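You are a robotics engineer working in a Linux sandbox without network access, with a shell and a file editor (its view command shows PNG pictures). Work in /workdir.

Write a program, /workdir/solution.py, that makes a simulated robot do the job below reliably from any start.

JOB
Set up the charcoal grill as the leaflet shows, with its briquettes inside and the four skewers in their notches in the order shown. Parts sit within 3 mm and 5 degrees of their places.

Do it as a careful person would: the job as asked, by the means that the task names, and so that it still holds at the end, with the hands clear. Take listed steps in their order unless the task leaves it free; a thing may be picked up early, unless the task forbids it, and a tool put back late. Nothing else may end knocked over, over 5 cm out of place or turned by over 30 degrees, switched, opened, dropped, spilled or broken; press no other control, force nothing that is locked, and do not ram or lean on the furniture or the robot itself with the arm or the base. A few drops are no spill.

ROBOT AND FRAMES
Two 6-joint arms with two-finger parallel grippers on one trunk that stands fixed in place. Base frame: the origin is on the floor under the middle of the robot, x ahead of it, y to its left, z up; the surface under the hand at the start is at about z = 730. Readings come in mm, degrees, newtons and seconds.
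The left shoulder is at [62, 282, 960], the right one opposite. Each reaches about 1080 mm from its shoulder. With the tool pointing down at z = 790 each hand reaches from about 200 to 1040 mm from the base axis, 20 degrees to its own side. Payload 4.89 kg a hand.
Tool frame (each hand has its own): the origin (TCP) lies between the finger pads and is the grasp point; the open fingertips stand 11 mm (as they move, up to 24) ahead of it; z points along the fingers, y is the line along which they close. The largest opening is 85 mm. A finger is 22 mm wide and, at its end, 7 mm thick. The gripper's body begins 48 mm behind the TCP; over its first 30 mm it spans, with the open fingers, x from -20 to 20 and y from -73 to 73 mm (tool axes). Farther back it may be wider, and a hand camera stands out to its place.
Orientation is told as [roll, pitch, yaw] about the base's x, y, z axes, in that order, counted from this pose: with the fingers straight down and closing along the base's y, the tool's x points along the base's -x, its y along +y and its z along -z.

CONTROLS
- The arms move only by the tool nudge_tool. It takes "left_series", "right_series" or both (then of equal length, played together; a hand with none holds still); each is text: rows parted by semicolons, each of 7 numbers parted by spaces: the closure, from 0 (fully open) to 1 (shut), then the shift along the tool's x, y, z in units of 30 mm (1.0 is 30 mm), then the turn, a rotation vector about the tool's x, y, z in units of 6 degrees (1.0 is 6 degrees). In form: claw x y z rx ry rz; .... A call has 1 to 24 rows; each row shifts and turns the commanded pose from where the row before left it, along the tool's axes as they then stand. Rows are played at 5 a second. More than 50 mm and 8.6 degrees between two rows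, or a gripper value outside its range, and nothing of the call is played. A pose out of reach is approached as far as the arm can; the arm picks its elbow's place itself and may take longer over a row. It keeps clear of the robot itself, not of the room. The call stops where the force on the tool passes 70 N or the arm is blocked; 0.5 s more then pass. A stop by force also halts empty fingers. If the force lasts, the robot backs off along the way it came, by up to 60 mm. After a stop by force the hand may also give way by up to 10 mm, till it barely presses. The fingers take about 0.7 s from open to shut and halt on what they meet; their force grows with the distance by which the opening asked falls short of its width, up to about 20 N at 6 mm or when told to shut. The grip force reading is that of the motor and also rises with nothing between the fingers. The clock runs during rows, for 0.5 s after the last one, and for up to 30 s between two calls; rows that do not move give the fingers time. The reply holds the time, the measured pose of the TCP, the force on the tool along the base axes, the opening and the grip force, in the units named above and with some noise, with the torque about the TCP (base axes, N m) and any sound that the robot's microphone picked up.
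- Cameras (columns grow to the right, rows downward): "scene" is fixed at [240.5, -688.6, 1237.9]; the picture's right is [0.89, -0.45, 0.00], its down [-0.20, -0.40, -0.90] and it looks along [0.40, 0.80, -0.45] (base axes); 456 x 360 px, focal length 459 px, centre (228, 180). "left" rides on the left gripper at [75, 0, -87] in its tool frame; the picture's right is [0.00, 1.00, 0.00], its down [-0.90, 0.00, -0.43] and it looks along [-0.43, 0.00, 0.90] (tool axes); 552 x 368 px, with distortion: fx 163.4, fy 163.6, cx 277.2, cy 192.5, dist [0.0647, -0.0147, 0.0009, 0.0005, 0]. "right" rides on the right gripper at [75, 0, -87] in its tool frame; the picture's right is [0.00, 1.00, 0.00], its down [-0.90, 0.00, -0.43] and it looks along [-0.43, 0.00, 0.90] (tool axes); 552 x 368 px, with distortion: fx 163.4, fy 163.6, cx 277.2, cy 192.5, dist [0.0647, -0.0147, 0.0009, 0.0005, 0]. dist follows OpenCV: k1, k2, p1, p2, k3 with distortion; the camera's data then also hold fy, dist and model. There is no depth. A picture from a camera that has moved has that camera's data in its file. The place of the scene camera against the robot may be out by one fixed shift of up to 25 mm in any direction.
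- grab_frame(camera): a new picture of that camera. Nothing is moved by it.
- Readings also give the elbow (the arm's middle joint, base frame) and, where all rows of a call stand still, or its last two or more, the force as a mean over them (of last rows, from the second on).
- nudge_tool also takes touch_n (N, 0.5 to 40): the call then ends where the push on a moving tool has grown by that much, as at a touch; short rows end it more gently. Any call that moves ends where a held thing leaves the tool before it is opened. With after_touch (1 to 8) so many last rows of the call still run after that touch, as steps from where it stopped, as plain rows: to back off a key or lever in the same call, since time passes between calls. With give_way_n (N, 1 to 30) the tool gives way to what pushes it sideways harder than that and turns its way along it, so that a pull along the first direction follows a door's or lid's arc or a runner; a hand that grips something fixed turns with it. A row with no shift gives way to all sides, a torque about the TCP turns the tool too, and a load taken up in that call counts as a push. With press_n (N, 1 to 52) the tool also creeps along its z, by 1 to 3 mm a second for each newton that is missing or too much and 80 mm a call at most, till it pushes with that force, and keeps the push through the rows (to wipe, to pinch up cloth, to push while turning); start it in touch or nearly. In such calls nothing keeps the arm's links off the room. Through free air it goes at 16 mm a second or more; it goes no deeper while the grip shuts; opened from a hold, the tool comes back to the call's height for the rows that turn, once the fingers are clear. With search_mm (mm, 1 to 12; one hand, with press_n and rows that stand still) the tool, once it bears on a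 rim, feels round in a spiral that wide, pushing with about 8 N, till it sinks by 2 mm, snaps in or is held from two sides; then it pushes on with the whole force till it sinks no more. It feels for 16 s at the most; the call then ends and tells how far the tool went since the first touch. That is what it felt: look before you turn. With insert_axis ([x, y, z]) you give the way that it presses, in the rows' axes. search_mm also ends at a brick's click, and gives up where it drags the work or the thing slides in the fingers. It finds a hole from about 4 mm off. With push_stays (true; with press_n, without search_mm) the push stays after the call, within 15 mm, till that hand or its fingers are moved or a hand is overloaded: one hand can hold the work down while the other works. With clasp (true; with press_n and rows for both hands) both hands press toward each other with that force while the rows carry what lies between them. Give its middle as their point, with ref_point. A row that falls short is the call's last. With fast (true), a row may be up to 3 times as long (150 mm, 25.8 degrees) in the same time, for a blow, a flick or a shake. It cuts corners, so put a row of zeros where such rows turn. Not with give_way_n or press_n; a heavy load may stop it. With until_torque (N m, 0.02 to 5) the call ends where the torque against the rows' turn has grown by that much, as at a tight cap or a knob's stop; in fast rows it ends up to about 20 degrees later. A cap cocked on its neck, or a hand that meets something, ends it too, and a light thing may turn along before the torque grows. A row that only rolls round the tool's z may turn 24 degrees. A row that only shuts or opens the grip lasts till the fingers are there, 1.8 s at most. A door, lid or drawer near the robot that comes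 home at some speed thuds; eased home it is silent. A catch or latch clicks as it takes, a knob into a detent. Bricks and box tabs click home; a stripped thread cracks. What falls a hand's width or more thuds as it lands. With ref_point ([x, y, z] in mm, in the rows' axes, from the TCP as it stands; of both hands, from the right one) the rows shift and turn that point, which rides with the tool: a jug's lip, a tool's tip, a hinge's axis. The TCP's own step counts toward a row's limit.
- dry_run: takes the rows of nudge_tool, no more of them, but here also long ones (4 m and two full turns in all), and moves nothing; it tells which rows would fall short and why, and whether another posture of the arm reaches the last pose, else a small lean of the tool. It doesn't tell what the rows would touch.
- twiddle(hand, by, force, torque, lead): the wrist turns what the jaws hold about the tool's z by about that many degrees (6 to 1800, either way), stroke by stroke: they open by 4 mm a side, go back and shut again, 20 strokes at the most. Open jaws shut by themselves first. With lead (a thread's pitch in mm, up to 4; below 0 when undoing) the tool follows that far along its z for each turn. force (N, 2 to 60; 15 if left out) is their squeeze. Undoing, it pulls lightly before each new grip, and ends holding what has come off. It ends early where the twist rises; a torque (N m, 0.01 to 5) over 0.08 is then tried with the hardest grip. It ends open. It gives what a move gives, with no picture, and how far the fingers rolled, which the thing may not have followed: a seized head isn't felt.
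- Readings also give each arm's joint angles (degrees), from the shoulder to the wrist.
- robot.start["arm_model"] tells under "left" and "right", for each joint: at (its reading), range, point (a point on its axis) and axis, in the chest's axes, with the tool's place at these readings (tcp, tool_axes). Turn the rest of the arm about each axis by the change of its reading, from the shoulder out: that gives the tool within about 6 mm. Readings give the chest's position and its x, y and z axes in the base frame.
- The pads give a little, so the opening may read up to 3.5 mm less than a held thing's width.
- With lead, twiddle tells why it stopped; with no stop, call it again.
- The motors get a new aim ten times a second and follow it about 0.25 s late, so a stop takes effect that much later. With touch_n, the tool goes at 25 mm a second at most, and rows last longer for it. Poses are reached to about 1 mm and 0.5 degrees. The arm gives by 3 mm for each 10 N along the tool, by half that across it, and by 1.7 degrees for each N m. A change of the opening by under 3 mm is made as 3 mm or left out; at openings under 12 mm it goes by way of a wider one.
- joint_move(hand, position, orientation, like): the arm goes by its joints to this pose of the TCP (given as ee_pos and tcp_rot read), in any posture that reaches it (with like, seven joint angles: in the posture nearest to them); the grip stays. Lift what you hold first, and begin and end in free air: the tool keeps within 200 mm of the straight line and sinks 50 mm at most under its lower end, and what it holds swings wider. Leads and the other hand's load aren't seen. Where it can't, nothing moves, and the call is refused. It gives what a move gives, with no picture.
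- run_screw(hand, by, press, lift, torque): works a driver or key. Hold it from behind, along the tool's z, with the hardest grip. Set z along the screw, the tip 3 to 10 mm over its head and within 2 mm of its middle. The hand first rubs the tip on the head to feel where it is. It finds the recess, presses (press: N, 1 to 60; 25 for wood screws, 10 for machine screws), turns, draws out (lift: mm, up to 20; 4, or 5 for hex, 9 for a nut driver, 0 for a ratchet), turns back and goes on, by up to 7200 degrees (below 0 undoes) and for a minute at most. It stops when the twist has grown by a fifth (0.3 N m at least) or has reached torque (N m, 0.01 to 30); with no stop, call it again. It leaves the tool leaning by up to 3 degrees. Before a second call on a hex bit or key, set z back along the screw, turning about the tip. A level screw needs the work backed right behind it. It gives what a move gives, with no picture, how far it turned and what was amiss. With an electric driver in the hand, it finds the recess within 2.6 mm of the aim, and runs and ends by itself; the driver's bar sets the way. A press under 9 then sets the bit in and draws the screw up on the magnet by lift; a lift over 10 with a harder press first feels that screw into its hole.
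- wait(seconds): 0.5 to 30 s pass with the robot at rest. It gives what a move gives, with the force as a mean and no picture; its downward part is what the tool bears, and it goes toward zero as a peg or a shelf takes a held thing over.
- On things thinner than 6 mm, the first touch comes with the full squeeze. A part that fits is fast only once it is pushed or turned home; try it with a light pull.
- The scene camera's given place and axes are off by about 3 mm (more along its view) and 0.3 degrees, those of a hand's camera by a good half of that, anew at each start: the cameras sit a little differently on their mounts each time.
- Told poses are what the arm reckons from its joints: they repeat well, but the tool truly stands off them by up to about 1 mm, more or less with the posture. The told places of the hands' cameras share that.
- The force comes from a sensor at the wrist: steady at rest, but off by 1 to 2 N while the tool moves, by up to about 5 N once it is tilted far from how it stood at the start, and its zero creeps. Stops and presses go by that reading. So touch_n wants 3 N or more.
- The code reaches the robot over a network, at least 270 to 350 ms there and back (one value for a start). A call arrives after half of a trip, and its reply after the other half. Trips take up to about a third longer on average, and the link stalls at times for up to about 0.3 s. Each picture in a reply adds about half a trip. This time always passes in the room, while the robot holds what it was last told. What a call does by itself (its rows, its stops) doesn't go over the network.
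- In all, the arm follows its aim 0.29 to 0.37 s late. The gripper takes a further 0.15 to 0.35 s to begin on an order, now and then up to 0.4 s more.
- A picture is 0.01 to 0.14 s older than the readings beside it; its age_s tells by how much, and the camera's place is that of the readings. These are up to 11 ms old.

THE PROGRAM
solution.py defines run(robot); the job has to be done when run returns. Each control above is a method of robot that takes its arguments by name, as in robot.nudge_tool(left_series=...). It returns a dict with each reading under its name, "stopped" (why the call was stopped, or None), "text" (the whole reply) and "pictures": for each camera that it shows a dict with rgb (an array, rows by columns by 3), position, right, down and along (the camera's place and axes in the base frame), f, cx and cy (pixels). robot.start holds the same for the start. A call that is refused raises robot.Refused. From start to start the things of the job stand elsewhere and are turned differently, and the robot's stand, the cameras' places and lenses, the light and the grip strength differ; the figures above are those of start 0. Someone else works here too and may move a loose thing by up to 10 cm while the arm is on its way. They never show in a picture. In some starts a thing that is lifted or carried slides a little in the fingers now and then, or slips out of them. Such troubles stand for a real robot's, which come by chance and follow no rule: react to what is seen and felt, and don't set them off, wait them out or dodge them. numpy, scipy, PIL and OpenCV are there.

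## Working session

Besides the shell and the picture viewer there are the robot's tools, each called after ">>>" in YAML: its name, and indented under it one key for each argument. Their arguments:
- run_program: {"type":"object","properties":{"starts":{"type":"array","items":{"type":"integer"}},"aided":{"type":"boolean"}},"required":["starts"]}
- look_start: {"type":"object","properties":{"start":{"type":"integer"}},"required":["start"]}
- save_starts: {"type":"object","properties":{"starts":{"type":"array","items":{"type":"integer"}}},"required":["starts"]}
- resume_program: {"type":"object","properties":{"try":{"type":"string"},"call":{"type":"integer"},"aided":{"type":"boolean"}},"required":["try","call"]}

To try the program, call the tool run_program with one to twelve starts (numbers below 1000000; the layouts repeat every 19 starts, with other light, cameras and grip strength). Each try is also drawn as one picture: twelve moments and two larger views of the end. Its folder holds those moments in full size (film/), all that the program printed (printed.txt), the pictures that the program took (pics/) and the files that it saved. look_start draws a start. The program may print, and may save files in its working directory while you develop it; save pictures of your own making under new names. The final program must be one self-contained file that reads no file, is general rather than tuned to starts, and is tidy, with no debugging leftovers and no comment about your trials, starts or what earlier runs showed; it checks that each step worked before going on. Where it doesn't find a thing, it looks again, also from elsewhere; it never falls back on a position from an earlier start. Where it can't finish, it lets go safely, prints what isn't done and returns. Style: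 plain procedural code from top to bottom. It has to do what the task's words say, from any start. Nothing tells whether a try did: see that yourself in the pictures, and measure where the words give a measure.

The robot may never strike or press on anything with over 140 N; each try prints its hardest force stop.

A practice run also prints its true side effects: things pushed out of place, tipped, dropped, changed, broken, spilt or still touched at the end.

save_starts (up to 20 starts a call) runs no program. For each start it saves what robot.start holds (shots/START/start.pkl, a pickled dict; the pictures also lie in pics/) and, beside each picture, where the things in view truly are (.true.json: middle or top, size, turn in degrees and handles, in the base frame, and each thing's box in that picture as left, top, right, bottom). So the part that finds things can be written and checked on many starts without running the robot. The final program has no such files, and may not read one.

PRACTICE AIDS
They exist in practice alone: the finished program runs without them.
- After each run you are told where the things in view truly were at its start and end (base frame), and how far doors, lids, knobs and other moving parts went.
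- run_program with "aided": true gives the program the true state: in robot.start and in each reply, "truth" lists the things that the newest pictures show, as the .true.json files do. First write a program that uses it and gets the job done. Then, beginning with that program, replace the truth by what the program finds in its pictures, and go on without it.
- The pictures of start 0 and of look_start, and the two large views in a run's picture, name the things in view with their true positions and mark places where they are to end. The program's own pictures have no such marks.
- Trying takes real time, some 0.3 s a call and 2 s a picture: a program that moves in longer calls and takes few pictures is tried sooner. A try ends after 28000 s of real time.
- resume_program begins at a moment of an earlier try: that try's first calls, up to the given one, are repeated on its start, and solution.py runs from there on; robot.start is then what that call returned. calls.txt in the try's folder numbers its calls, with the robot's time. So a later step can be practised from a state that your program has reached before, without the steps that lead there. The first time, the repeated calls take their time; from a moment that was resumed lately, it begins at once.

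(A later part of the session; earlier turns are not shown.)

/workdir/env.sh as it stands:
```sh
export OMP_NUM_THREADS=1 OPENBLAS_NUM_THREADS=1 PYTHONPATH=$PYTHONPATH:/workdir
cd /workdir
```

```bash
cd /workdir && cat src/d_fit.py src/e_search.py src/f_motion.py
```

```text
# ---------------------------------------------------------------- fitting a model's edges to pictures

def visible_edges(solids, eye, spacing, blockers=()):
    """Points of the outlines and sharp edges seen from the eye, about spacing (radians) apart.

    With them come their directions, and on which side they are brighter where that is known.
    """
    starts, ends, shades = [], [], []
    for each in solids:
        planes, (a, b, f, g) = each['planes'], each['edges'].T
        front = planes[:, :3] @ eye + planes[:, 3] > 0
        sharp = (planes[f, :3] * planes[g, :3]).sum(1) < 0.45
        shown = (front[f] != front[g]) | (front[f] & sharp)
        starts.append(each['corners'][a[shown]])
        ends.append(each['corners'][b[shown]])
        shades.append(each['shade'] * np.sign(np.cross(ends[-1] - eye, starts[-1] - eye) @ (each['corners'].mean(0) - eye)))
    starts, ends = np.vstack(starts), np.vstack(ends)
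    shares = np.r_[0, np.cumsum(np.linalg.norm(unit(starts - eye) - unit(ends - eye), axis=1) / spacing + 1e-9)]
    edge, along = np.divmod(np.interp(np.arange(0.5, shares[-1]), shares, np.arange(len(shares))), 1)
    edge = edge.astype(int)
    points = starts[edge] + along[:, None] * (ends - starts)[edge]
    clear = first_hit([*solids, *blockers], eye, unit(points - eye)) > np.linalg.norm(points - eye, axis=1) - 0.4
    return points[clear], unit(ends - starts)[edge[clear]], np.concatenate(shades)[edge[clear]]


def edge_profiles(view, to_camera, points, directions, shades, offsets):
    """For edge points: how they shift across the edge with the model's pose, and the picture's contrast at offsets."""
    lens = view['lens']
    pixels = project(lens, carried(to_camera, points))
    along = unit(project(lens, carried(to_camera, points + 0.1 * directions)) - pixels)
    across = along[:, ::-1] * [1, -1]
    shifts = np.stack([((project(lens, carried(nudged(to_camera, 0.02 * step), points)) - pixels) * across).sum(1) / 0.02
                       for step in np.eye(6)], 1)
    lines = pixels[:, None] + offsets[None, :, None] * across[:, None]
    contrast = sum(sample(view['image'], lines + side * along[:, None] + 0.6 * across[:, None])
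                   - sample(view['image'], lines + side * along[:, None] - 0.6 * across[:, None]) for side in (-1, 0, 1))
    expected = contrast.sum(2) * shades[:, None] >= 0
    return shifts, expected * np.linalg.norm(contrast, axis=2) / 6.24 / (1.5 + view['grain'])


def align(shifts, contrast, offsets, slack, centre, widely):
    """The change of pose that brings the edge points onto the strongest contrast, and the share that then lies on some."""
    rows, step = np.arange(len(shifts)), offsets[1] - offsets[0]
    strength = contrast ** 2 / (1 + contrast ** 2)
    inner = contrast[:, 1:-1]
    peak = (inner >= contrast[:, :-2]) & (inner > contrast[:, 2:]) & (inner > 0.7)
    bend = np.minimum(contrast[:, :-2] - 2 * inner + contrast[:, 2:], -1e-6)
    peak_at = offsets[1:-1] + step * np.clip(0.5 * (contrast[:, :-2] - contrast[:, 2:]) / bend, -0.5, 0.5)
    scaled = shifts * slack
    leverage = (scaled @ inverse(scaled.T @ scaled + 0.02 * len(rows) * np.eye(6)) * scaled).sum(1)
    importance = 0.4 / len(rows) + 0.6 * leverage / leverage.sum()
    change = np.zeros(6)
    if widely:
        ridges = (peak * (0.7 * strength[:, 1:-1] + 0.3 * inner / (inner + 5))).astype(np.float32)
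        random = np.random.default_rng(0)
        for share in (1.0, 0.35, 0.12):
            width = max(0.7, np.median(np.abs(shifts) @ slack) * share / 6) / step
            reach = np.arange(-int(2 * width), int(2 * width) + 1)
            hills = np.max([np.roll(ridges, k, 1) * np.exp(-0.5 * (k / width) ** 2) for k in reach], 0)
            trials = np.vstack([change, change + share * slack * random.uniform(-1, 1, (1200, 6))])
            columns = np.clip(np.rint((trials @ shifts.T - offsets[1]) / step).astype(int), 0, hills.shape[1] - 1)
            scores = hills[rows, columns] @ importance - 0.01 * (((trials - centre) / slack) ** 2).sum(1)
            change = trials[scores.argmax()]
    for width in (1.2, 0.8, 0.6, 0.5, 0.5, 0.5):
        misses = peak_at - (shifts @ change)[:, None]
        merit = peak * strength[:, 1:-1] * np.sqrt(inner) / (1 + (misses / width) ** 2)
        nearest = merit.argmax(1)
        miss = misses[rows, nearest]
        weight = (peak * strength[:, 1:-1])[rows, nearest] / (1 + (miss / width) ** 2) ** 2
        weighted = shifts.T * weight * min(2.0, 600 / len(rows))
        change = change + np.linalg.solve(weighted @ shifts + np.diag(slack ** -2.0), weighted @ miss + (centre - change) / slack ** 2)
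    return change, importance @ (peak[rows, nearest] & (np.abs(miss) < 0.9))


def fit_edges(edges_seen, guess, views, slack):
    """Fits a pose, within about the slack (three shifts, three turns, in its own axes), to the views.

    edges_seen(frame, eye) gives what visible_edges does. Returns the pose and the share of edges found.
    """
    frame, slack, found = guess, np.array(slack, float), 0.0
    for widely in (True, False):
        tracks = []
        for view in views:
            to_camera = inverse(view['camera']) @ frame
            points, directions, shades = edges_seen(frame, inverse(to_camera)[:3, 3])
            shown = sample(view['free'], project(view['lens'], carried(to_camera, points))[None])[0] > 0.9 if len(points) else []
            if np.sum(shown) >= 8:
                tracks.append((view, to_camera, points[shown], directions[shown], shades[shown]))
        if not tracks:
            return guess, 0.0
        probe = np.vstack([edge_profiles(*track, np.zeros(1))[0] for track in tracks])
        reach = min(45, np.percentile(np.linalg.norm(probe * slack, axis=1), 90)) + 3 if widely else 3
        offsets = np.arange(-reach, reach + 0.1, 0.4)
        shifts, contrast = map(np.vstack, zip(*[edge_profiles(*track, offsets) for track in tracks]))
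        change, found = align(shifts, contrast, offsets, slack, change_between(frame, guess), widely)
        frame = nudged(frame, change)
    return frame, found


def fit(name, guess, views, slack, blockers=(), pivot=np.eye(4), fittings=()):
    """Fits a thing, with any further solids on it, to the views. The slack counts in the axes of the pivot, a frame on the thing."""
    solids, spacing = placed(inverse(pivot), [*KINDS[name]['solids'], *fittings]), 0.012 * np.sqrt(len(views))
    frame, found = fit_edges(lambda frame, eye: visible_edges(solids, eye, spacing, placed(inverse(frame), blockers)),
                             guess @ pivot, views, slack)
    return frame @ inverse(pivot), found


def colour_share(name, frame, views, blockers=()):
    """How much of what should show the thing in the views has its colour."""
    model, shares = KINDS[name], []
    for view in views:
        to_model = inverse(frame) @ view['camera']
        eye, rays = to_model[:3, 3], view['rays'] @ to_model[:3, :3].T
        widest = (unit(model['corners'] - eye) @ unit(-eye)).min()
        near = (rays @ unit(-eye) > widest) & (view['free'][::2, ::2] > 0.9)
        depth = first_hit(model['solids'], eye, rays[near])
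        hit = np.isfinite(depth)
        shown = depth[hit] < first_hit(placed(inverse(frame), blockers), eye, rays[near][hit])
        shares.extend(likeness(model, view['tones'][::2, ::2][near][hit][shown]))
    return np.mean(shares) if len(shares) > 5 else 0.0


def calibrate_camera(views):
    """The camera's mount, from where the fully open fingers show in its pictures."""
    edges = np.vstack([GRIPPER_EDGES, GRIPPER_EDGES * [1, -1, 1]])
    edges = carried(inverse(CAMERA_MOUNT), edges)
    points = np.vstack([edges[:, 0] + share * (edges[:, 1] - edges[:, 0]) for share in np.arange(0.05, 1, 0.1)])
    directions = np.tile(unit(edges[:, 1] - edges[:, 0]), (10, 1))
    bare = [dict(view, camera=np.eye(4), free=np.ones_like(view['free']), grain=view['grain'] - 0.7) for view in views]
    offset, found = fit_edges(lambda frame, eye: (points, directions, np.zeros(len(points))), np.eye(4), bare,
                              [5, 5, 9, 0.2, 0.2, 0.2])
    return CAMERA_MOUNT @ inverse(offset), found


# ---------------------------------------------------------------- searching the table

CELL = 2.0


def marks(model, tones):
    """Where a plan view shows the model's holes, darker than all round them, or if it has none, its colour."""
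    if not model['holes']:
        return np.maximum(likeness(model, tones) - likeness(model, np.zeros(3)), 0)
    brightness = cv2.GaussianBlur(tones[..., 0], (0, 0), 0.6)
    around = np.min([np.roll(brightness, np.rint(step[:2]).astype(int), (0, 1)) for step in ring(0, 0, 3.6, 0, 8)], 0)
    return cv2.dilate(np.clip((around - brightness) / 0.15, 0, 1), np.ones((3, 3)))


def plan_view(views, bounds, height, model, known=()):
    """The views laid onto a level plane: per cell the edge direction (angle doubled, two layers) and the model's marks."""
    x0, x1, y0, y1 = bounds
    y, x = np.mgrid[y0:y1:CELL, x0:x1:CELL]
    points = np.dstack([x, y, np.full_like(x, height)])
    layers, weights = np.zeros((*x.shape, 3), np.float32), np.full(x.shape, 2e-3, np.float32)
    for view in views:
        seen = carried(inverse(view['camera']), points)
        pixels = project(view['lens'], seen)
        steepness = (view['camera'][2, 3] - height) / np.linalg.norm(seen, axis=2)
        covered = np.isfinite(first_hit(placed(inverse(view['camera']), known), np.zeros(3), view['rays'].reshape(-1, 3)))
        bare = sample(1 - covered.reshape(view['rays'].shape[:2]).astype(np.float32), pixels / 2)
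        weight = cv2.erode((sample(view['free'], pixels) * bare > 0.9).astype(np.float32), np.ones((5, 5))) * steepness ** 6
        tones = sample(view['tones'], pixels)
        smooth = cv2.GaussianBlur(tones * np.float32([1, 0.5, 0.5]), (0, 0), 0.5)
        dy, dx = np.gradient(smooth, axis=(0, 1))
        power = (dx * dx + dy * dy).sum(2) + 0.05 ** 2
        edges = np.dstack([(dx * dx - dy * dy).sum(2) / power, 2 * (dx * dy).sum(2) / power])
        layers += weight[..., None] * np.dstack([edges, marks(model, tones)])
        weights += weight
    return layers / weights[..., None]


def footprint(solids, origin, shape):
    cells = np.zeros(shape, np.uint8)
    for each in solids:
        cv2.fillConvexPoly(cells, cv2.convexHull(np.rint((each['corners'][:, :2] - origin) / CELL).astype(np.int32)), 1)
    return cells


def stencil(solids, marked):
    """What plan_view shows of the solids, as weights for its three layers, and the height at which it shows best."""
    points, directions, _ = visible_edges(solids, np.array([0, 0, 1e4]), 1e-4)
    level = np.percentile(points[:, 2], 40)
    near = np.abs(points[:, 2] - level) < 8
    half = int(np.linalg.norm(points[:, :2], axis=1).max() / CELL) + 8
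    doubled = -(directions[near, 0] + 1j * directions[near, 1]) ** 2
    edges = np.zeros((2 * half + 1, 2 * half + 1, 2), np.float32)
    columns, rows = (np.rint(points[near, :2] / CELL).astype(int) + half).T
    edges[rows, columns] = np.c_[doubled.real, doubled.imag]
    edges = cv2.GaussianBlur(edges, (0, 0), 0.8)
    inside = footprint(marked, (-half * CELL, -half * CELL), edges.shape[:2])
    around = cv2.dilate(inside, np.ones((11, 11))) - cv2.dilate(inside, np.ones((3, 3)))
    colour = inside / inside.sum() - around / around.sum()
    return np.dstack([edges / np.linalg.norm(edges, axis=2).sum(), colour]).astype(np.float32), level


def likely_places(name, rest, views, bounds, taken, count):
    """The best matches of a thing within the bounds; rest gives its height and how it lies, before it is turned."""
    weights, level = stencil(placed(rest, KINDS[name]['solids']), placed(rest, KINDS[name]['holes'] or KINDS[name]['solids']))
    margin = weights.shape[0] // 2
    wider = np.array(bounds) + CELL * margin * np.array([-1, 1, -1, 1])
    layers = plan_view(views, wider, level, KINDS[name], taken)
    front, back, right, left = state['table']
    layers[footprint([box(front + 8, back, right + 14, left - 14, 0, 1)], wider[::2], layers.shape[:2]) == 0] = 0
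    layers = cv2.split(layers)
    yaws = np.arange(-90, 90, 3)
    scores = []
    for yaw in yaws:
        a, b, colour = cv2.split(cv2.warpAffine(weights, cv2.getRotationMatrix2D((margin, margin), -float(yaw), 1), weights.shape[:2]))
        cos, sin = np.float32([np.cos(np.radians(2 * yaw)), np.sin(np.radians(2 * yaw))])
        turned = (a * cos - b * sin, a * sin + b * cos, colour)
        scores.append(sum(cv2.matchTemplate(layer, part, cv2.TM_CCORR) for layer, part in zip(layers, turned)))
    best, best_yaw = np.max(scores, 0), yaws[np.argmax(scores, 0)]
    rows, columns = np.nonzero(best == cv2.dilate(best, np.ones((11, 11))))
    order = np.argsort(-best[rows, columns])[:count]
    return [(pose(bounds[0] + CELL * c, bounds[2] + CELL * r, 0, best_yaw[r, c]) @ rest, best[r, c])
            for r, c in zip(rows[order], columns[order])]


def nearest_views(views, frame, count=4):
    return sorted(views, key=lambda view: np.linalg.norm(view['camera'][:3, 3] - frame[:3, 3])
                  + 200 * (1 - sample(view['free'], project(view['lens'], carried(inverse(view['camera']) @ frame, [[[0, 0, 10]]])))[0, 0]))[:count]


def solids_of(things):
    return [each for thing in things for each in placed(thing['pose'], KINDS[thing['name']]['solids'])]


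def neighbours(things, frame, distance=260):
    return [thing for thing in things if np.linalg.norm(thing['pose'][:2, 3] - frame[:2, 3]) < distance]


def judge(name, guess, views, others, slack=(6, 6, 1, 0.3, 0.3, 4)):
    """The fitted pose, with the shares of the thing's edges and of its colour that the views then show."""
    views, blockers = nearest_views(views, guess), solids_of(neighbours(others, guess))
    frame, edges = fit(name, guess, views, slack, blockers)
    return frame, edges, colour_share(name, frame, views, blockers)


def find(name, views, bounds, others):
    """The thing's pose within the bounds (x0, x1, y0, y1), apart from the other things; None if it doesn't show."""
    rest = pose(z=TABLE + HEIGHT_IN[HOLDER.get(name)])
    taken = [placed(thing['pose'], [KINDS[thing['name']]['hull']])[0] for thing in others if HOLDER.get(name) != thing['name']]
    best, best_merit = None, 0
    for guess, match in likely_places(name, rest, views, bounds, taken, 4):
        for turn in KINDS[name]['turns'] if name == 'full rack' else [np.eye(4)]:
            frame, edges, colour = judge(name, guess @ turn, views, others)
            if edges > 0.45 and colour > 0.35 and match + edges + colour > best_merit:
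                best, best_merit = frame, match + edges + colour
    return best


# ---------------------------------------------------------------- moving the arms

TRAVEL_CLEARANCE = 128.0


def balls_along(start, end, radius, count):
    return np.c_[np.linspace(start, end, count), np.full(count, radius)]


def gripper_balls(opening):
    y, tip = opening / 2, -finger_reach(opening)
    finger = np.vstack([balls_along((x, y + 3.8, tip + 3.8), (x, y + 3.8, tip + 38), 4.0, 8) for x in (-7.5, -2.5, 2.5, 7.5)]
                       + [balls_along((x, y + 7, tip + 18), (x, y + 8, tip + 38), 6.0, 4) for x in (-5, 5)]
                       + [balls_along((x, y + 8, tip + 44), (x, y + 25, tip + 52), 8.0, 4) for x in (-7, 7)]
                       + [balls_along((x, y + 8, tip + 46), (x, 14, 78), 9.0, 5) for x in (-11, 11)]
                       + [balls_along((0, y + 22, tip + 58), (0, 55, 78), 15.0, 3)])
    body = np.vstack([balls_along((0, 0, 90), (0, 0, 190), 42.0, 5),
                      [[-75, 0, 90, 22], [-80, 0, 104, 32], [-50, 0, 110, 25], [42, 0, 110, 25]]])
    return np.vstack([finger, finger * [1, -1, 1, 1], body])


def posture(hand, frame):
    """The arm with its elbow up: heading, roll of the last joint, distance from shoulder to wrist, and its links as balls."""
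    side, up = SIDE[hand], frame[:3, 2]
    foot, wrist = np.array([60, 420 * side, 960]), frame[:3, 3] + 242 * up
    span = wrist - foot
    heading = np.arctan2(span[1], span[0]) + side * np.arcsin(min(134 / np.hypot(*span[:2]), 1))
    ahead, left = np.array([np.cos(heading), np.sin(heading), 0]), np.array([-np.sin(heading), np.cos(heading), 0])
    link = unit(np.cross(left, up))
    bend = wrist - 100 * link
    forward, upward = (bend - foot) @ ahead, bend[2] - foot[2]
    stretch = np.hypot(forward, upward)
    rise = np.arctan2(upward, forward) + np.arccos(min((425 ** 2 + stretch ** 2 - 392 ** 2) / (850 * stretch), 1))
    elbow = foot + 425 * (np.cos(rise) * ahead + [0, 0, np.sin(rise)]) - 7 * side * left
    outer = bend + 127 * side * left
    links = np.vstack([balls_along(elbow, outer, 60.0, 7), balls_along(outer, bend, 58.0, 3), balls_along(bend, wrist, 56.0, 3)])
    roll = np.arctan2(frame[:3, 0] @ np.cross(up, link), frame[:3, 0] @ link)
    return np.degrees(heading), np.degrees(roll), stretch, links


def room_solids():
    """Table, side wall, back wall, the shelf on it, and the counter to the right."""
    front, back, right, left = state['table']
    return [box(front, back, right, left, 0, TABLE), box(-500, back, left, left + 200, 0, 2000),
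            box(back, back + 200, -1000, left, 0, 2000), box(front + 500, back, right + 130, left, 1235, 1265),
            box(front - 100, back, -1000, right, 0, 900)]


def freedom(hand, frame, opening, obstacles, load=()):
    """How much room the arm has at a pose, in mm at the fingers; negative if it can't be there. load: corners, in the hand's frame."""
    _, roll, stretch, links = posture(hand, frame)
    limits = min((808 - stretch) / 4, (171 - abs(roll)) / 2)
    if limits < 0:
        return limits
    fingers = gripper_balls(opening)
    fingers = np.vstack([fingers, np.c_[np.reshape(load, (-1, 3)), np.zeros(len(load))]])
    fingers[:, :3] = carried(frame, fingers[:, :3])
    return min(limits, (clearance(links, obstacles) - 10) / 4, clearance(fingers, obstacles))


def travel_pose(frame, opening, load=()):
    """The pose, raised or lowered until the hand and its load pass over everything on the table."""
    fingers = gripper_balls(opening)
    lowest = min((carried(frame, fingers[:, :3])[:, 2] - fingers[:, 3]).min(), carried(frame, np.reshape(load, (-1, 3)))[:, 2].min(initial=9999))
    return raised(frame, TABLE + TRAVEL_CLEARANCE - lowest)


def coordinates(hand, frame):
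    """Position, lean and turn of a pose; the turn is counted so that the last joint stays within its range."""
    axis = np.cross([0, 0, 1], frame[:3, 2])
    lean = unit(axis) * np.degrees(np.arctan2(np.linalg.norm(axis), frame[2, 2]))
    turn = yaw_of(nudged(np.eye(4), [0, 0, 0, *-lean]) @ frame)
    heading, roll = posture(hand, frame)[:2]
    return np.r_[frame[:3, 3], lean[:2], turn + 360 * round((heading + roll - turn) / 360)]


def pose_at(values):
    return nudged(pose(*values[:3]), [0, 0, 0, *values[3:5], 0]) @ pose(yaw=values[5])


def path(first, last, step=42.0):
    """Poses between two sets of coordinates, one for each row, starting and ending gently."""
    span = last - first
    count = int(np.ceil(1.3 * max(np.linalg.norm(span[:3]) / step, (np.linalg.norm(span[3:5]) + abs(span[5])) / 8, 0.5)))
    shares = np.arange(1, count + 1) / count
    return [pose_at(first + span * share) for share in shares - 0.045 * np.sin(2 * np.pi * shares)]


def read_pose(hand):
    roll, pitch, yaw = state['reply'][hand + '_tcp_rot']
    return pose(*state['reply'][hand + '_ee_pos'], yaw, pitch, roll)


def width(hand):
    return state['reply'][hand + '_grip_width']


def play(hand, frames, still=2, **options):
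    """Takes the hand through the poses, one a row. Returns why it stopped short, or None."""
    changes = [change_between(a, b) for a, b in zip([state['aim'][hand], *frames], frames)] + [np.zeros(6)] * still
    closure = 1 - state['opening'][hand] / FULL_OPENING
    rows = [' '.join('%.5f' % value for value in (closure, *change * [-1, 1, -1, -1, 1, -1] / [30, 30, 30, 6, 6, 6]))
            for change in changes]
    for first in range(0, len(rows), 24):
        state['reply'] = state['robot'].nudge_tool(**{hand + '_series': '; '.join(rows[first:first + 24])}, **options)
        if state['reply']['stopped']:
            state['aim'][hand] = read_pose(hand)
            return state['reply']['stopped']
    state['aim'][hand] = frames[-1] if frames else state['aim'][hand]
    return None


def move(hand, goal, step=42.0, **options):
    return play(hand, path(coordinates(hand, state['aim'][hand]), coordinates(hand, goal), step), **options)


def set_opening(hand, opening):
    state['opening'][hand] = opening
    play(hand, [], still=4)


def travel(hand, goal, load=()):
    """Goes to the goal at the higher of the two heights, by the way that leaves enough room."""
    first, last = coordinates(hand, state['aim'][hand]), coordinates(hand, goal)
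    top = max(first[2], last[2], *(travel_pose(frame, width(hand), load)[2, 3] for frame in (state['aim'][hand], goal)))
    start, end = np.r_[first[:2], top, first[3:]], np.r_[last[:2], top, last[3:]]
    middle = [state['table'][0] + 230, state['table'][3] - 450 + 120 * SIDE[hand], top]
    ways = [[end], [np.r_[start[:3], end[3:]], end], [np.r_[end[:3], start[3:]], end],
            [np.r_[middle, start[3:]], np.r_[middle, end[3:]], end]]
    obstacles = room_solids() + solids_of(thing for thing in state['things'] if thing['name'] == 'leaflet')
    best, best_room = None, -np.inf
    for way in ways:
        stops = [first, start, *way, last]
        frames = [frame for a, b in zip(stops, stops[1:]) if np.abs(b - a).max() > 0.01 for frame in path(a, b)]
        room = min((freedom(hand, frame, width(hand), obstacles, load) for frame in frames), default=0)
        if room > best_room + 0.5:
            best, best_room = frames, room
        if room > 8:
            break
    if play(hand, best) and not len(load):
        raise Trouble('the %s arm was stopped on its way' % hand)


def look(hand):
    picture = state['robot'].grab_frame(camera=hand)['pictures'][hand]
    state['aim'][hand] = told_camera(picture) @ inverse(state['told mount'][hand])
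    return make_view(hand, picture, state['aim'][hand], width(hand))


def told_camera(picture):
    camera = pose(*picture['position'])
    camera[:3, :3] = Rotation.from_matrix(np.transpose([picture['right'], picture['down'], picture['along']])).as_matrix()
    return camera


def take_turn(hand):
    """Parks the other arm, high and out of the way."""
    for other in SIDE:
        if other != hand and state['parked'] != other:
            park(other)
            state['parked'] = other


def park(hand):
    front, _, _, left = state['table']
    y = min(left - 220, 480) if hand == 'left' else -400
    if state['aim'][hand][0, 3] > front + 300:
        travel(hand, pose(front + 200, y - 80 * SIDE[hand], 930))
    travel(hand, pose(345, y, 1080))
```

```bash
cd /workdir && cat src/g_task.py src/h_plan.py
```

```text
# ---------------------------------------------------------------- learning the room

def measure_table():
    """Calibrates both cameras and finds the table's front edge and the wall at its left."""
    views = []
    for hand in SIDE:
        first = state['robot'].start['pictures'][hand]
        x, y, z = state['aim'][hand][:3, 3]
        own = [make_view(hand, first, state['aim'][hand], width(hand))]
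        move(hand, pose(500, y, max(z, 1020)))
        own.append(look(hand))
        state['mount'][hand], found = calibrate_camera(own)
        state['white'][hand] = np.mean([view['table'][1:] for view in own], 0)
        if found < 0.7:
            raise Trouble('the %s camera does not show its fingers' % hand)
        views += [dict(view, camera=view['where'] @ state['mount'][hand]) for view in own]
    xs, ys = np.arange(200, 760, CELL), np.arange(-200, 900, CELL)
    edges = plan_view(views, (200, 760, -200, 900), TABLE, KINDS['pan'])[..., 0]
    front = farthest_line(xs, np.percentile(edges[ys < 500], 25, axis=0))
    left = farthest_line(ys, np.percentile(-edges[:, xs > front + 20], 30, axis=1) * (ys > 450))
    state['table'] = front, front + TABLE_DEPTH, left - TABLE_WIDTH, left


def farthest_line(positions, strengths):
    if strengths.max() < 0.15:
        raise Trouble('the edges of the table do not show')
    last = np.flatnonzero(strengths > 0.6 * strengths.max())[-1]
    return positions[np.argmax(strengths * (np.abs(positions - positions[last]) < 10))]


def survey(shift=0.0):
    """Pictures of the whole table."""
    front, _, _, left = state['table']
    views = []
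    for hand, lanes in (('right', (left - 790, left - 590)), ('left', (left - 400, left - 195))):
        take_turn(hand)
        for lane, order in zip(lanes, (1, -1)):
            for x, pitch in [(130, 0), (280, 0), (415, -15)][::order]:
                travel(hand, pose(front + x - shift, lane - shift, 920, pitch=pitch))
                views.append(look(hand))
    return views


def whole_table():
    front, _, right, left = state['table']
    return front + 15, front + 620, right + 20, left - 20


def find_everything():
    wanted = [name for name, count in COUNTS.items() for _ in range(count)]
    for shift in (0, 60):
        views = survey(shift)
        for name in list(wanted):
            frame = find(name, views, whole_table(), state['things'])
            if frame is not None:
                wanted.remove(name)
                members = {'full rack': [('rack', np.eye(4))] + WALL_SLOTS, 'leaflet foot': [('leaflet', np.eye(4))]}
                state['things'] += [{'name': member, 'pose': frame @ offset, 'place': None, 'misses': 0,
                                     'rest': pose(z=TABLE + HEIGHT_IN[HOLDER.get(member)])}
                                    for member, offset in members.get(name, [(name, np.eye(4))])]
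        if not wanted:
            return views
    raise Trouble('not found: ' + ', '.join(wanted))


def the(name):
    return next(thing for thing in state['things'] if thing['name'] == name)


def others_than(*left_out):
    return [thing for thing in state['things'] if not any(thing is each for each in left_out)]


# ---------------------------------------------------------------- planning a grasp

# Where on the part along its x, the hand's turn, the part's width there, the height of the fingertips, the opening, a cost.
GRASPS = {
    'pan': [(0, turn, 76, 7.0, 85, 0) for turn in (0, 180)],
    'grate': [(0, turn, 74.8, 7.5, 85, 0) for turn in (0, 180)] + [(0, turn, 34, 11.8, 50, 3) for turn in (90, -90)],
    'briquette': [(0, turn, 56, 6.8, 72, 0) for turn in (0, 180)] + [(0, turn, 27, 3.5, 43, 1) for turn in (90, -90)],
    'short wall': [(0, turn, 10, 41, 24, 0) for turn in (0, 180)],
    'long wall': [(0, turn, 10, 41, 24, 0) for turn in (0, 180)],
    'rail': [(0, turn, 3.8, 8.0, 22, 0) for turn in (0, 180)],
    **{name: [(-78, 180, 4, -6, 22, 0), (77, 0, 4, -6, 22, 1)] for name in SKEWERS},
}
# Each kind's places in the base's frame, and how far above them it first comes near its guides.
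PLACES = {
    'pan': ([pose(0, 0, 20)], 4.6),
    'grate': ([pose(0, 0, 31.8)], 6.5),
    'briquette': ([pose(x * 31.3, 0, 42.2) for x in (-2, 2, -1, 1, 0)], 9.8),
    'short wall': ([pose(x, 0, 20, 90) for x in (-100.1, 100.1)], 70.3),
    'long wall': ([pose(0, y, 20) for y in (-50, 50)], 70.3),
    'rail': ([pose(0, y, 90.3) for y in (-50, 50)], 13.0),
    **{name: ([pose(66 - 44 * index, 0, 98.3, -90)], 12.2) for index, name in enumerate(SKEWERS)},
}


def grips(name):
    """The ways to hold a part. The hand may lean about its closing line; a rail's blade also tips into a sideways lean."""
    for x, turn, across, lowest, opening, cost in GRASPS[name]:
        for lean in (0, -8, 8, -16, 16, -24, 24, -32, 32, -40, 40):
            for tip in (0, -8, 8, -14, 14) if name == 'rail' else (0,):
                pinch = pose(x, 0, lowest + 4 + 11 * abs(np.sin(np.radians(lean))) + abs(tip) / 10, turn, lean)
                back = pose(z=finger_reach(across) - 4)
                yield {'take': pinch @ pose(roll=tip) @ back, 'hold': pinch @ back, 'pinch': pinch, 'across': across,
                       'opening': opening, 'cost': cost + abs(lean) / 8 + abs(tip) / 3}


def room_at(hand, frame, opening, things, load=()):
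    """The least room on the way down to a pose."""
    obstacles = room_solids() + solids_of(neighbours(things, frame, 450))
    top = travel_pose(frame, opening, load)[2, 3] - frame[2, 3]
    room = np.inf
    for height in (0, top, *np.arange(12, top, 25)):
        room = min(room, freedom(hand, raised(frame, height), opening, obstacles))
        if room < 0:
            break
    return room


def plan_transfer(thing, targets):
    """The best hand, grip and target for bringing a thing to one of the targets, or None."""
    model, options = KINDS[thing['name']], []
    for hand in SIDE:
        for grip in grips(thing['name']):
            pick = thing['pose'] @ grip['take']
            _, roll, stretch, _ = posture(hand, pick)
            cost = grip['cost'] + stretch / 400 + 0.4 * (hand == state['parked']) + abs(roll) / 300
            options.append((cost, hand, grip, pick, roll))
    best = None
    for cost, hand, grip, pick, roll in sorted(options, key=lambda option: option[0]):
        if best and cost >= best['cost']:
            break
        room = room_at(hand, pick, grip['opening'], state['things'])
        if room < 0.5:
            continue
        load = carried(inverse(grip['hold']), model['hull']['corners'])
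        for index, target in enumerate(targets):
            for turn in model['turns']:
                put = target @ turn @ grip['hold']
                total = cost + 4 / room + abs(posture(hand, put)[1] - roll) / 200 + index / 50
                if best and total >= best['cost']:
                    continue
                room_there = room_at(hand, put, min(grip['across'] + 10, grip['opening']), others_than(thing), load)
                if room_there > 0.5 and (not best or total + 2 / room_there < best['cost']):
                    best = dict(grip, hand=hand, index=index, turn=turn, load=load, cost=total + 2 / room_there)
    return best


def free_spots(thing):
    """Poses on the bare table where the thing can be put down to be taken anew, the nearest first."""
    front, _, right, left = state['table']
    obstacles, spots = solids_of(others_than(thing)), []
    radius = np.linalg.norm(KINDS[thing['name']]['corners'][:, :2], axis=1).max() + 35
    for x in np.arange(front + radius, front + 460, 30):
        for y in np.arange(right + 150, left - 190, 30):
            if clearance(np.array([[x, y, TABLE + 10, radius]]), obstacles) > 0:
                spots.append(pose(x, y, TABLE))
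    spots.sort(key=lambda spot: np.linalg.norm(spot[:2, 3] - thing['pose'][:2, 3]))
    return [spot @ pose(yaw=yaw) for spot in spots[:6] for yaw in (0, 45, 90, 135)]


def next_move(name):
    """Which loose part of a kind to take, the plan for it, and its place: in the base, or (without anchor) on the table."""
    base, same = the('base'), [thing for thing in state['things'] if thing['name'] == name]
    free = [place for place in PLACES[name][0]
            if all(thing['place'] is None or np.linalg.norm((thing['place'] - place)[:3, 3]) > 10 for thing in same)]
    loose = sorted((thing for thing in same if thing['place'] is None),
                   key=lambda thing: np.linalg.norm(thing['pose'][:2, 3] - base['pose'][:2, 3]))
    for anchor in (base, None):
        for thing in loose:
            places = free if anchor else free_spots(thing)
            plan = plan_transfer(thing, [base['pose'] @ place for place in places] if anchor else places)
            if plan:
                return thing, plan, anchor, places[plan['index']] @ plan['turn']
    raise Trouble('the %s cannot be reached' % name)
```

```bash
cd /workdir && cat src/i_act.py && cat dev/harness.py
```

```text
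# ---------------------------------------------------------------- taking and placing

NUDGES = [(0, 0), (0, 0), (1.3, 0), (-1.3, 0), (0, 1.3), (0, -1.3)]


def levelled(thing):
    """The thing's pose, at the height and in the attitude in which it rests."""
    return pose(*thing['pose'][:2, 3], 0, yaw_of(thing['pose'] @ inverse(thing['rest']))) @ thing['rest']


def sight(thing, view, slack=(6, 6, 0.7, 0.3, 0.3, 4)):
    """Brings a thing's pose up to date from a view; False if it doesn't show where it was."""
    frame, edges, colour = judge(thing['name'], levelled(thing), [view], others_than(thing), slack)
    shows = edges > 0.5 and colour > 0.15
    if shows:
        settle(thing, frame)
    return shows


def settle(thing, frame):
    """Notes a thing's new pose, and with the base's that of all parts in it."""
    thing['pose'] = frame
    for each in state['things']:
        if each['place'] is not None and thing['name'] == 'base':
            each['pose'] = frame @ each['place']


def find_again(thing, hand, load=()):
    """Looks for a thing round its last place, then all over the table."""
    x, y = thing['pose'][:2, 3]
    front, _, right, left = state['table']
    views = []
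    for ahead in (x - 60, x + 90):
        goal = pose(np.clip(ahead, front + 100, front + 415), np.clip(y, right + 150, left - 195), 920, pitch=-15 * (ahead > front + 400))
        travel(hand, goal, load)
        views.append(look(hand))
    frame = find(thing['name'], views, (x - 140, x + 140, y - 140, y + 140), others_than(thing))
    if frame is None and not len(load):
        frame = find(thing['name'], survey(), whole_table(), others_than(thing))
    if frame is None:
        raise Trouble('the %s is lost' % thing['name'])
    thing['rest'] = pose(z=TABLE + HEIGHT_IN[HOLDER.get(thing['name'])])
    turns = KINDS[thing['name']]['turns']
    settle(thing, min((frame @ turn for turn in turns), key=lambda each: abs(change_between(thing['pose'], each)[5])))


def holding(plan):
    return max(plan['across'] - 5, 0.8) < width(plan['hand']) < plan['across'] + 3


def pick_up(thing, plan):
    """Takes the thing and lifts it. False if it wasn't where the plan had it, or didn't come."""
    hand, planned = plan['hand'], thing['pose']
    take_turn(hand)
    state['opening'][hand] = plan['opening']
    travel(hand, travel_pose(planned @ plan['take'], plan['opening']))
    above = carried(planned, KINDS[thing['name']]['corners'])[:, 2].max() + 22 - (planned @ plan['pinch'])[2, 3]
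    for stage in range(2):
        if not sight(thing, look(hand)):
            find_again(thing, hand)
            return False
        if np.abs(change_between(planned, thing['pose'])).max() > 6:
            return False
        grasp = thing['pose'] @ plan['take']
        if move(hand, raised(grasp, above), 25, still=2 - stage):
            return False
    if move(hand, grasp, 5, touch_n=6):
        return False
    set_opening(hand, 0)
    plan['held'] = plan['taken'] = inverse(plan['hold'])
    plan['origin'] = thing['pose']
    if holding(plan) and not move(hand, raised(grasp, 25), 8, still=0):
        move(hand, travel_pose(grasp, plan['across'], plan['load']), 25)
    if not holding(plan):
        set_opening(hand, plan['opening'])
        return False
    return True


def sight_in_hand(thing, plan, view):
    """Measures how the thing sits in the fingers. True if that is as it was taken."""
    own = [dict(view, camera=view['mount'])]
    near, near_edges = fit(thing['name'], plan['taken'], own, (0.5, 0.2, 0.4, 0.2, 0.3, 0.2), pivot=plan['pinch'])
    far, far_edges = fit(thing['name'], plan['taken'], own, (8, 0.3, 8, 0.3, 8, 0.3), pivot=plan['pinch'])
    slid = far_edges > max(near_edges + 0.15, 0.5)
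    plan['held'] = far if slid else near
    thing['pose'] = view['where'] @ plan['held']
    return not slid


def way_in(name, entry):
    """The poses, from just over its guides down to a little under its place, by which a part goes in.

    A wall dips one end between its posts first, and is slid towards that end before it is levelled.
    """
    steps = [(0, entry + 5, 0), (0, entry - 6, 0)]
    if 'wall' in name:
        dip = np.degrees(4 / KINDS[name]['corners'][:, 0].max())
        steps = [(-2.2, entry + 9, dip), (-2.2, entry - 0.5, dip), (0.8, entry - 0.5, dip), (0.8, entry - 5, 0), (0, entry - 12, 0)]
    steps = np.array([step for step in steps if step[1] > 3] + [(0, 3, 0), (0, -3, 0)])
    pace = [4.5 if 3 <= b[1] and a[1] < entry - 5.5 else 1.5 for a, b in zip(steps, steps[1:])]
    rows = [row for a, b, step in zip(steps, steps[1:], pace) for row in np.linspace(a, b, int(np.linalg.norm(b - a) / step) + 2)[1:]]
    return [pose(x, 0, z, pitch=dip) for x, z, dip in [steps[0], *rows]]


def let_go(thing, plan):
    hand = plan['hand']
    thing['pose'] = read_pose(hand) @ plan['held']
    set_opening(hand, min(plan['across'] + 10, plan['opening']))
    move(hand, raised(state['aim'][hand], 30), 10, still=0)
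    move(hand, travel_pose(state['aim'][hand], plan['opening']), 25)


def set_down(thing, plan, where):
    """Lowers the held thing until it stands at a pose outside the grill, and lets go. False if it was lost on the way."""
    hand, goal = plan['hand'], where @ inverse(plan['held'])
    travel(hand, travel_pose(goal, plan['across'], plan['load']), plan['load'])
    if not holding(plan):
        return False
    move(hand, raised(goal, -4), 5, still=0, touch_n=6)
    let_go(thing, plan)
    thing['pose'], thing['rest'] = where, pose(z=where[2, 3])
    return True


def insert(thing, plan, place):
    """Brings the held thing to its place in the base. Tells whether it is 'in', 'lost' on the way, or 'blocked'."""
    hand, base = plan['hand'], the('base')
    way = way_in(thing['name'], PLACES[thing['name']][1])

    def goal(offset):
        return base['pose'] @ place @ pose(*NUDGES[thing['misses'] % len(NUDGES)]) @ offset @ inverse(plan['held'])

    travel(hand, travel_pose(goal(way[0]), plan['across'], plan['load']), plan['load'])
    for attempt in range(2):
        for stage in range(2):
            view = look(hand)
            if not holding(plan):
                return 'lost'
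            sight_in_hand(thing, plan, view)
            if not sight(base, view, (4, 4, 0.7, 0.3, 0.3, 2)):
                find_again(base, hand, plan['load'])
                return 'blocked'
            start = goal(way[0])
            move(hand, raised(start, max(state['aim'][hand][2, 3] - start[2, 3], 0)), still=1)
            if stage == 0 and state['aim'][hand][2, 3] > start[2, 3] + 2:
                move(hand, start, 6.5, touch_n=6)
        play(hand, [goal(offset) for offset in way], still=0, touch_n=5 + 2 * min(thing['misses'], 3))
        if not holding(plan):
            return 'lost'
        if read_pose(hand)[2, 3] - goal(np.eye(4))[2, 3] < 2.5:
            let_go(thing, plan)
            return 'in'
        thing['misses'] += 1
        move(hand, raised(state['aim'][hand], start[2, 3] + 4 - state['aim'][hand][2, 3]), 8)
    return 'blocked'


def install(name):
    """Puts one more part of a kind into the grill."""
    base = the('base')
    for attempt in range(10):
        thing, plan, anchor, place = next_move(name)
        if not pick_up(thing, plan):
            continue
        sight_in_hand(thing, plan, look(plan['hand']))
        outcome = insert(thing, plan, place) if anchor else 'aside'
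        if outcome in ('blocked', 'aside') and not set_down(thing, plan, plan['origin'] if anchor else place):
            outcome = 'lost'
        if outcome == 'lost':
            set_opening(plan['hand'], plan['opening'])
            find_again(thing, plan['hand'])
        if outcome == 'in':
            view = look(plan['hand'])
            sight(base, view, (3, 3, 0.7, 0.3, 0.3, 2))
            thing['pose'] = base['pose'] @ place
            thing['rest'] = pose(z=thing['pose'][2, 3])
            sight(thing, view, (4, 4, 2, 2, 2, 4))
            thing['place'] = place
            return
    raise Trouble('the %s would not go in' % name)


STEPS = ['pan', 'grate'] + ['briquette'] * 5 + ['short wall'] * 2 + ['long wall'] * 2 + ['rail'] * 2 + list(SKEWERS)


def run(robot):
    state.update(robot=robot, reply=robot.start, things=[], white={}, parked=None,
                 opening={hand: FULL_OPENING for hand in SIDE}, mount={hand: CAMERA_MOUNT for hand in SIDE})
    state['aim'] = {hand: read_pose(hand) for hand in SIDE}
    state['told mount'] = {hand: inverse(read_pose(hand)) @ told_camera(robot.start['pictures'][hand]) for hand in SIDE}
    try:
        measure_table()
        find_everything()
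        base = the('base')
        if base['pose'][1, 0] < 0:
            base['pose'] = base['pose'] @ pose(yaw=180)
        for name in STEPS:
            install(name)
        take_turn(state['parked'])
    except Trouble as trouble:
        print('Not done:', trouble)

# ======== development harness
import pickle as _pk, traceback as _tb, time as _tm, re as _re
np.set_printoptions(precision=1, suppress=True, linewidth=200)
_LOG, _TXT = [], []
_NAMES = {'grill base':'base','ash pan':'pan','fire grate':'grate','charcoal briquette':'briquette','long clay wall':'long wall','short clay wall':'short wall','notched rail':'rail','tomato skewer':'tomato','shallot skewer':'shallot','garlic skewer':'garlic','pepper skewer':'pepper'}
def _say(*a): _TXT.append('[%d %.0fs] ' % (len(_LOG), state.get('reply', {}).get('time_s', 0)) + _re.sub(r'\[ +', '[', _re.sub(r'(?<=\S) +', ' ', ' '.join(str(x) for x in a))))
def _p(f): return np.r_[f[:3, 3], Rotation.from_matrix(f[:3, :3]).as_euler('xyz', degrees=True)]
def _true(name, frame):
    T = [t for t in (state.get('_truth') or []) if _NAMES.get(t['name']) == name]
    if not T: return ''
    c = KINDS[name]['corners']; c = carried(frame, (c.min(0) + c.max(0)) / 2); t = min(T, key=lambda t: np.linalg.norm(t['centre'] - c))
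    return 'ERR %s %.1f tilt %s/%.1f' % ((c - t['centre']) @ frame[:3, :3], (yaw_of(frame) - t['yaw'] - 90 * (name in SKEWERS) + 90) % 180 - 90, t['tilt'], np.degrees(np.arccos(min(1, abs(frame[2, 2])))))
class _Recorder:
    def __init__(self, robot): self.r = robot; self.start = robot.start; self.Refused = robot.Refused
    def __getattr__(self, method):
        def call(**kw):
            r = getattr(self.r, method)(**kw); _LOG.append((method, kw, _pack(r)))
            if method == 'grab_frame': state['_truth'] = r.get('truth')
            else:
                h = 'left' if 'left_series' in kw else 'right'; o = {k: v for k, v in kw.items() if 'series' not in k}
                extra = [l for l in r['text'].split('\n') if not _re.match('time_s|left|right|chest|stopped', l)]
                if r['stopped'] or extra:
                    _say('   call', h, o, r[h + '_ee_pos'], 'F', r[h + '_force'], 'w', r[h + '_grip_width'], _re.sub(r'stopped in row (\d+).*as much as was asked.*', r'TOUCH \1', r['stopped'] or ''), extra or '')
            return r
        return call
def _pack(r):
    r = dict(r); r['pictures'] = {k: dict(p, rgb=cv2.imencode('.png', p['rgb'])[1]) for k, p in (r.get('pictures') or {}).items()}; return r
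def _wrap(name, before=None, after=None):
    f = globals().get(name)
    if f is None: return
    def g(*a, **k):
        if before: before(*a, **k)
        r = f(*a, **k)
        if after: after(r, *a, **k)
        return r
    globals()[name] = g
_HELD = []
def _held(r, t, plan, v):
    _say('  HELD', t['name'], r, 'd', change_between(plan['taken'], plan['held']), 'w', width(v['hand']), 'nominal', _true(t['name'], v['where'] @ plan['taken']))
    _HELD.append(dict(k=len(_LOG), name=t['name'], taken=plan['taken'], pinch=plan['pinch'], held=plan['held']))
def _hooks():
    _wrap('install', lambda n, *a: _say('==== install', n))
    _wrap('measure_table', None, lambda r: _say('table', np.array(state['table']), *[change_between(CAMERA_MOUNT, m) for m in state['mount'].values()]))
    _wrap('find', None, lambda r, n, *a, **k: _say('find', n, None if r is None else _p(r)))
    _wrap('find_again', lambda t, *a, **k: _say('!! FIND AGAIN', t['name']))
    _wrap('next_move', None, lambda r, n: _say('plan', n, _p(r[0]['pose']), r[1]['hand'], _p(r[1]['take']), 'to', _p(r[3])[[0, 1, 5]], 'RELAY' if r[2] is None else '', '%.1f' % r[1]['cost']))
    _wrap('judge', None, lambda r, n, g, V, *a, **k: len(V) == 1 and _say('  judge', n, 'd', change_between(g, r[0]), '%.2f %.2f' % r[1:3], _true(n, r[0])))
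    _wrap('fit', None, lambda r, n, g, V, *a, **k: V[0]['camera'] is V[0]['mount'] and _say('    fit', n, 'd', change_between(g, r[0]), '%.2f' % r[1], _true(n, V[0]['where'] @ r[0])))
    _wrap('sight_in_hand', None, _held)
    _wrap('look', lambda h: state.update(_aim=state['aim'][h]), lambda r, h: _say(' look', h, _p(r['where']), 'vs aim', change_between(state['_aim'], r['where'])))
    for n in ('pick_up', 'insert', 'set_down'): _wrap(n, None, lambda r, *a, n=n: _say(' %s ->' % n, r))
    _wrap('let_go', lambda t, plan: _say(' let go at', _p(inverse(the('base')['pose']) @ read_pose(plan['hand']) @ plan['held']), 'F', state['reply'][plan['hand'] + '_force']))
_core_run = run
def run(robot):
    _hooks(); t = _tm.time()
    try: _core_run(_Recorder(robot))
    except Exception: _say(_tb.format_exc()); print(_tb.format_exc()[-600:])
    _say('real time %.0f cpu %.0f' % (_tm.time() - t, _tm.process_time()))
    _pk.dump(dict(start=_pack(robot.start), log=_LOG, held=_HELD), open('log.pkl', 'wb')); open('log.txt', 'w').write('\n'.join(_TXT) + '\n')
```

```bash
cd /workdir && . ./env.sh && grep -n -B6 -A14 "left the tool" runs/008_start22/log.txt | cut -c1-220 | head -40; echo ------; grep -n -B12 -A6 "left the tool" runs/008_start24/log.txt | cut -c1-220 | head -40; cat dev/sub.py dev/rl.py; ls runs/008_start24
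```

```text
246-[199 429s] ==== install briquette
247-[199 429s] plan briquette [991.1 540.6 729.7 -0. -0. -40.3] left [-0. -8.1 30.2 0. -24. 90. ] to [956.1 428. -45. ] RELAY 7.9
248-[202 438s]  look left [985.8 534.7 879.7 -0.2 -23.6 49.8] vs aim [-0.8 0.1 -2.1 -0.1 0.4 0.1]
249-[202 438s]   judge briquette d [0.7 0.5 -0.3 -0. 0. -0.3] 0.83 0.97 ERR [0.3 1. -0.6] 0.4 tilt 0/0.0
250-[204 441s]  look left [986.7 534.2 793.4 -0.1 -24. 49.8] vs aim [-0.1 -0.2 0.1 0.1 -0. 0.3]
251-[204 441s]   judge briquette d [-0.1 0.2 -0.4 -0.1 -0. 0.1] 0.93 0.98 ERR [0.2 1.3 -0.7] 0.5 tilt 0/0.1
252:[208 448s]    call left {} [986.5, 535.1, 785.0] F [0.4, -0.1, 0.1] w 0.0 stopped in row 5 (left hand): the held thing left the tool; the commanded pose is now the measured one 
253-[209 453s]  pick_up -> False
254-[209 453s] plan briquette [992. 540.8 729.6 -0.1 -0. -40.5] left [-0. -8.1 30.2 0. -24. 90. ] to [956.1 428. -45. ] RELAY 8.0
255-[211 456s]  look left [986.6 534.7 881.9 -0.3 -24. 49.3] vs aim [-0.1 0.1 0. -0.3 -0.1 -0.2]
256-[211 456s]   judge briquette d [3.6 3.4 -0.3 -0. 0. -3.9] 0.82 0.98 ERR [0.6 0.7 -0.6] 0.6 tilt 0/0.0
257-[213 459s]  look left [991. 535.1 793.4 0.3 -23.9 46. ] vs aim [-0.3 0.1 0.1 0.4 0.1 0.3]
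258-[213 459s]   judge briquette d [-0. 0.1 -0.2 -0. -0. -0.1] 0.85 0.95 ERR [0.6 0.8 -0.5] 0.5 tilt 0/0.0
259-[218 471s]  pick_up -> True
260-[219 471s]  look left [991.6 535.6 887.9 -0.3 -24. 45.6] vs aim [0.2 0. -0.4 -0.2 0. 0.1]
261-[219 471s]     fit briquette d [-0. -0.1 -0.2 -0.1 -0. -0.1] 0.95 ERR [-0. 0.4 0.2] 0.4 tilt 0/0.3
262-[219 471s]     fit briquette d [0. 0.1 -0.4 -0.2 0. -0.2] 0.96 ERR [0. 0.6 0. ] 0.3 tilt 0/0.3
263-[219 471s]   HELD briquette True d [-0. -0.1 -0.2 -0.1 -0. -0.1] w 26.7 nominal ERR [-0. 0.5 0.4] 0.5 tilt 0/0.3
264-[222 480s]    call left {'touch_n': 6} [949.8, 423.1, 760.6] F [0.9, 0.0, 1.3] w 26.7 TOUCH 11 
265-[222 483s]  let go at [317.6 -252.2 1.3 -0. 0.1 -126.7] F [0.9, 0.0, 1.3]
266-[225 489s]  set_down -> True
------
39-[39 102s]  pick_up -> True
40-[40 102s]  look left [511.7 473.5 882.2 0.1 15.8 -74.8] vs aim [0. -0.7 -0.2 0.1 -0.3 -0.2]
41-[40 102s]     fit pan d [0.9 -0. -0.4 0.1 0.1 0.1] 0.52 ERR [2.5 -0.5 -1.5] -0.7 tilt 0/0.2
42-[40 102s]     fit pan d [0.8 0. -0.7 0.1 0.7 0.2] 0.54 ERR [2.6 -0.5 -1.8] -0.7 tilt 0/0.5
43-[40 102s]   HELD pan True d [0.9 -0. -0.4 0.1 0.1 0.1] w 75.9 nominal ERR [1.6 -0.5 -1.1] -0.9 tilt 0/0.2
44-[42 107s]  look left [626.1 126.6 881.2 0. 16.1 -93.2] vs aim [-0.2 0.2 -1.2 0.1 0.2 -0. ]
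45-[42 107s]     fit pan d [-0.6 -0.2 -0.3 0. 0.1 0.2] 0.51 ERR [0.9 -0.8 -1.3] -0.0 tilt 0/0.2
46-[42 107s]     fit pan d [-1. -0.2 -1.1 -0. -0.5 0.3] 0.59 ERR [0.4 -0.9 -2.1] 0.1 tilt 0/0.3
47-[42 107s]   HELD pan True d [-0.6 -0.2 -0.3 0. 0.1 0.2] w 75.9 nominal ERR [1.5 -0.6 -1. ] -0.3 tilt 0/0.1
48-[42 107s]   judge base d [-0.4 -2.7 -0.3 0. -0. 2.4] 0.44 0.57 ERR [-0.5 -3.6 0.3] 2.3 tilt 0/0.1
49-[42 107s] !! FIND AGAIN base
50-[44 113s]  look left [566.7 128.8 919.7 0. 0.1 0.1] vs aim [0.8 0.7 -0.3 0. 0.1 0.1]
51:[45 113s]    call left {} [715.9, 128.3, 920.5] F [0.2, -0.3, 0.1] w 65.7 stopped in row 8 (left hand): the held thing left the tool; the commanded pose is now the measured one 
52-[46 117s]  look left [716.2 128.2 919.6 -0. 0. 0.1] vs aim [0.3 -0.1 -0.9 -0. 0. -0. ]
53-[46 117s] find base None
54-[46 117s] real time 207 cpu 33
def sub(f,*pairs):
    f='/workdir/'+f; s=open(f).read()
    for a,b in pairs:
        assert s.count(a)==1,(f,a,s.count(a)); s=s.replace(a,b)
    open(f,'w').write(s)
"""Run-log access: views by call number (1-based as in log.txt), with truth."""
from dev.lab import *
import pickle
def unpack(r):
    r=dict(r); r['pictures']={k:dict(p,rgb=cv2.imdecode(p['rgb'],1)) for k,p in r['pictures'].items()}; return r
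class Run:
    def __init__(s,name):
        s.dir=glob.glob('/workdir/runs/%s'%name)[0]; d=pickle.load(open(s.dir+'/log.pkl','rb')); s.log=d['log']; s.start=unpack(d['start']); s.d=d
        state.update(reply=s.start,mount={h:CAMERA_MOUNT for h in SIDE},white={})
        s.told={h:inverse(read_pose(h))@told_camera(s.start['pictures'][h]) for h in SIDE}
        s.looks=[k+1 for k,e in enumerate(s.log) if e[0]=='grab_frame']
        s.mount=dict(state['mount']); s.white={}
        for h in SIDE:
            k=[k for k in s.looks if s.log[k-1][1]['camera']==h][0]
            state['reply']=s.start; V=[make_view(h,s.start['pictures'][h],read_pose(h),85),s.view(k)]
            s.mount[h],_=calibrate_camera(V); s.white[h]=np.mean([v['table'][1:] for v in V],0)
        state.update(mount=s.mount,white=s.white)
    def reply(s,k):
        while k>0 and s.log[k-1][0]=='grab_frame': k-=1
        return s.log[k-1][2] if k else s.start
    def view(s,k):
        state.update(mount=s.mount,white=s.white)
        m,kw,r=s.log[k-1]; h=kw['camera']; p=unpack(r)['pictures'][h]
        v=make_view(h,p,told_camera(p)@inverse(s.told[h]),s.reply(k)[h+'_grip_width']); v['truth']=r.get('truth'); v['k']=k; v['rgb']=p['rgb']; v['w']=s.reply(k)[h+'_grip_width']; return v
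def bright(v,g=0.6,s=1):
    im=(255*(v['rgb'][...,::-1]/255.)**g).astype(np.uint8)
    return cv2.resize(im,None,fx=s,fy=s,interpolation=cv2.INTER_CUBIC) if s!=1 else im
def tr(v,name,near=None):
    T=[tpose(t)[1] for t in v['truth'] if NAMES.get(t['name'])==name]
    return min(T,key=lambda p:np.linalg.norm(p[:3,3]-(v['where'] if near is None else near)[:3,3]))
calls.txt
film
film.png
log.pkl
log.txt
pics
printed.txt
solution.py
```

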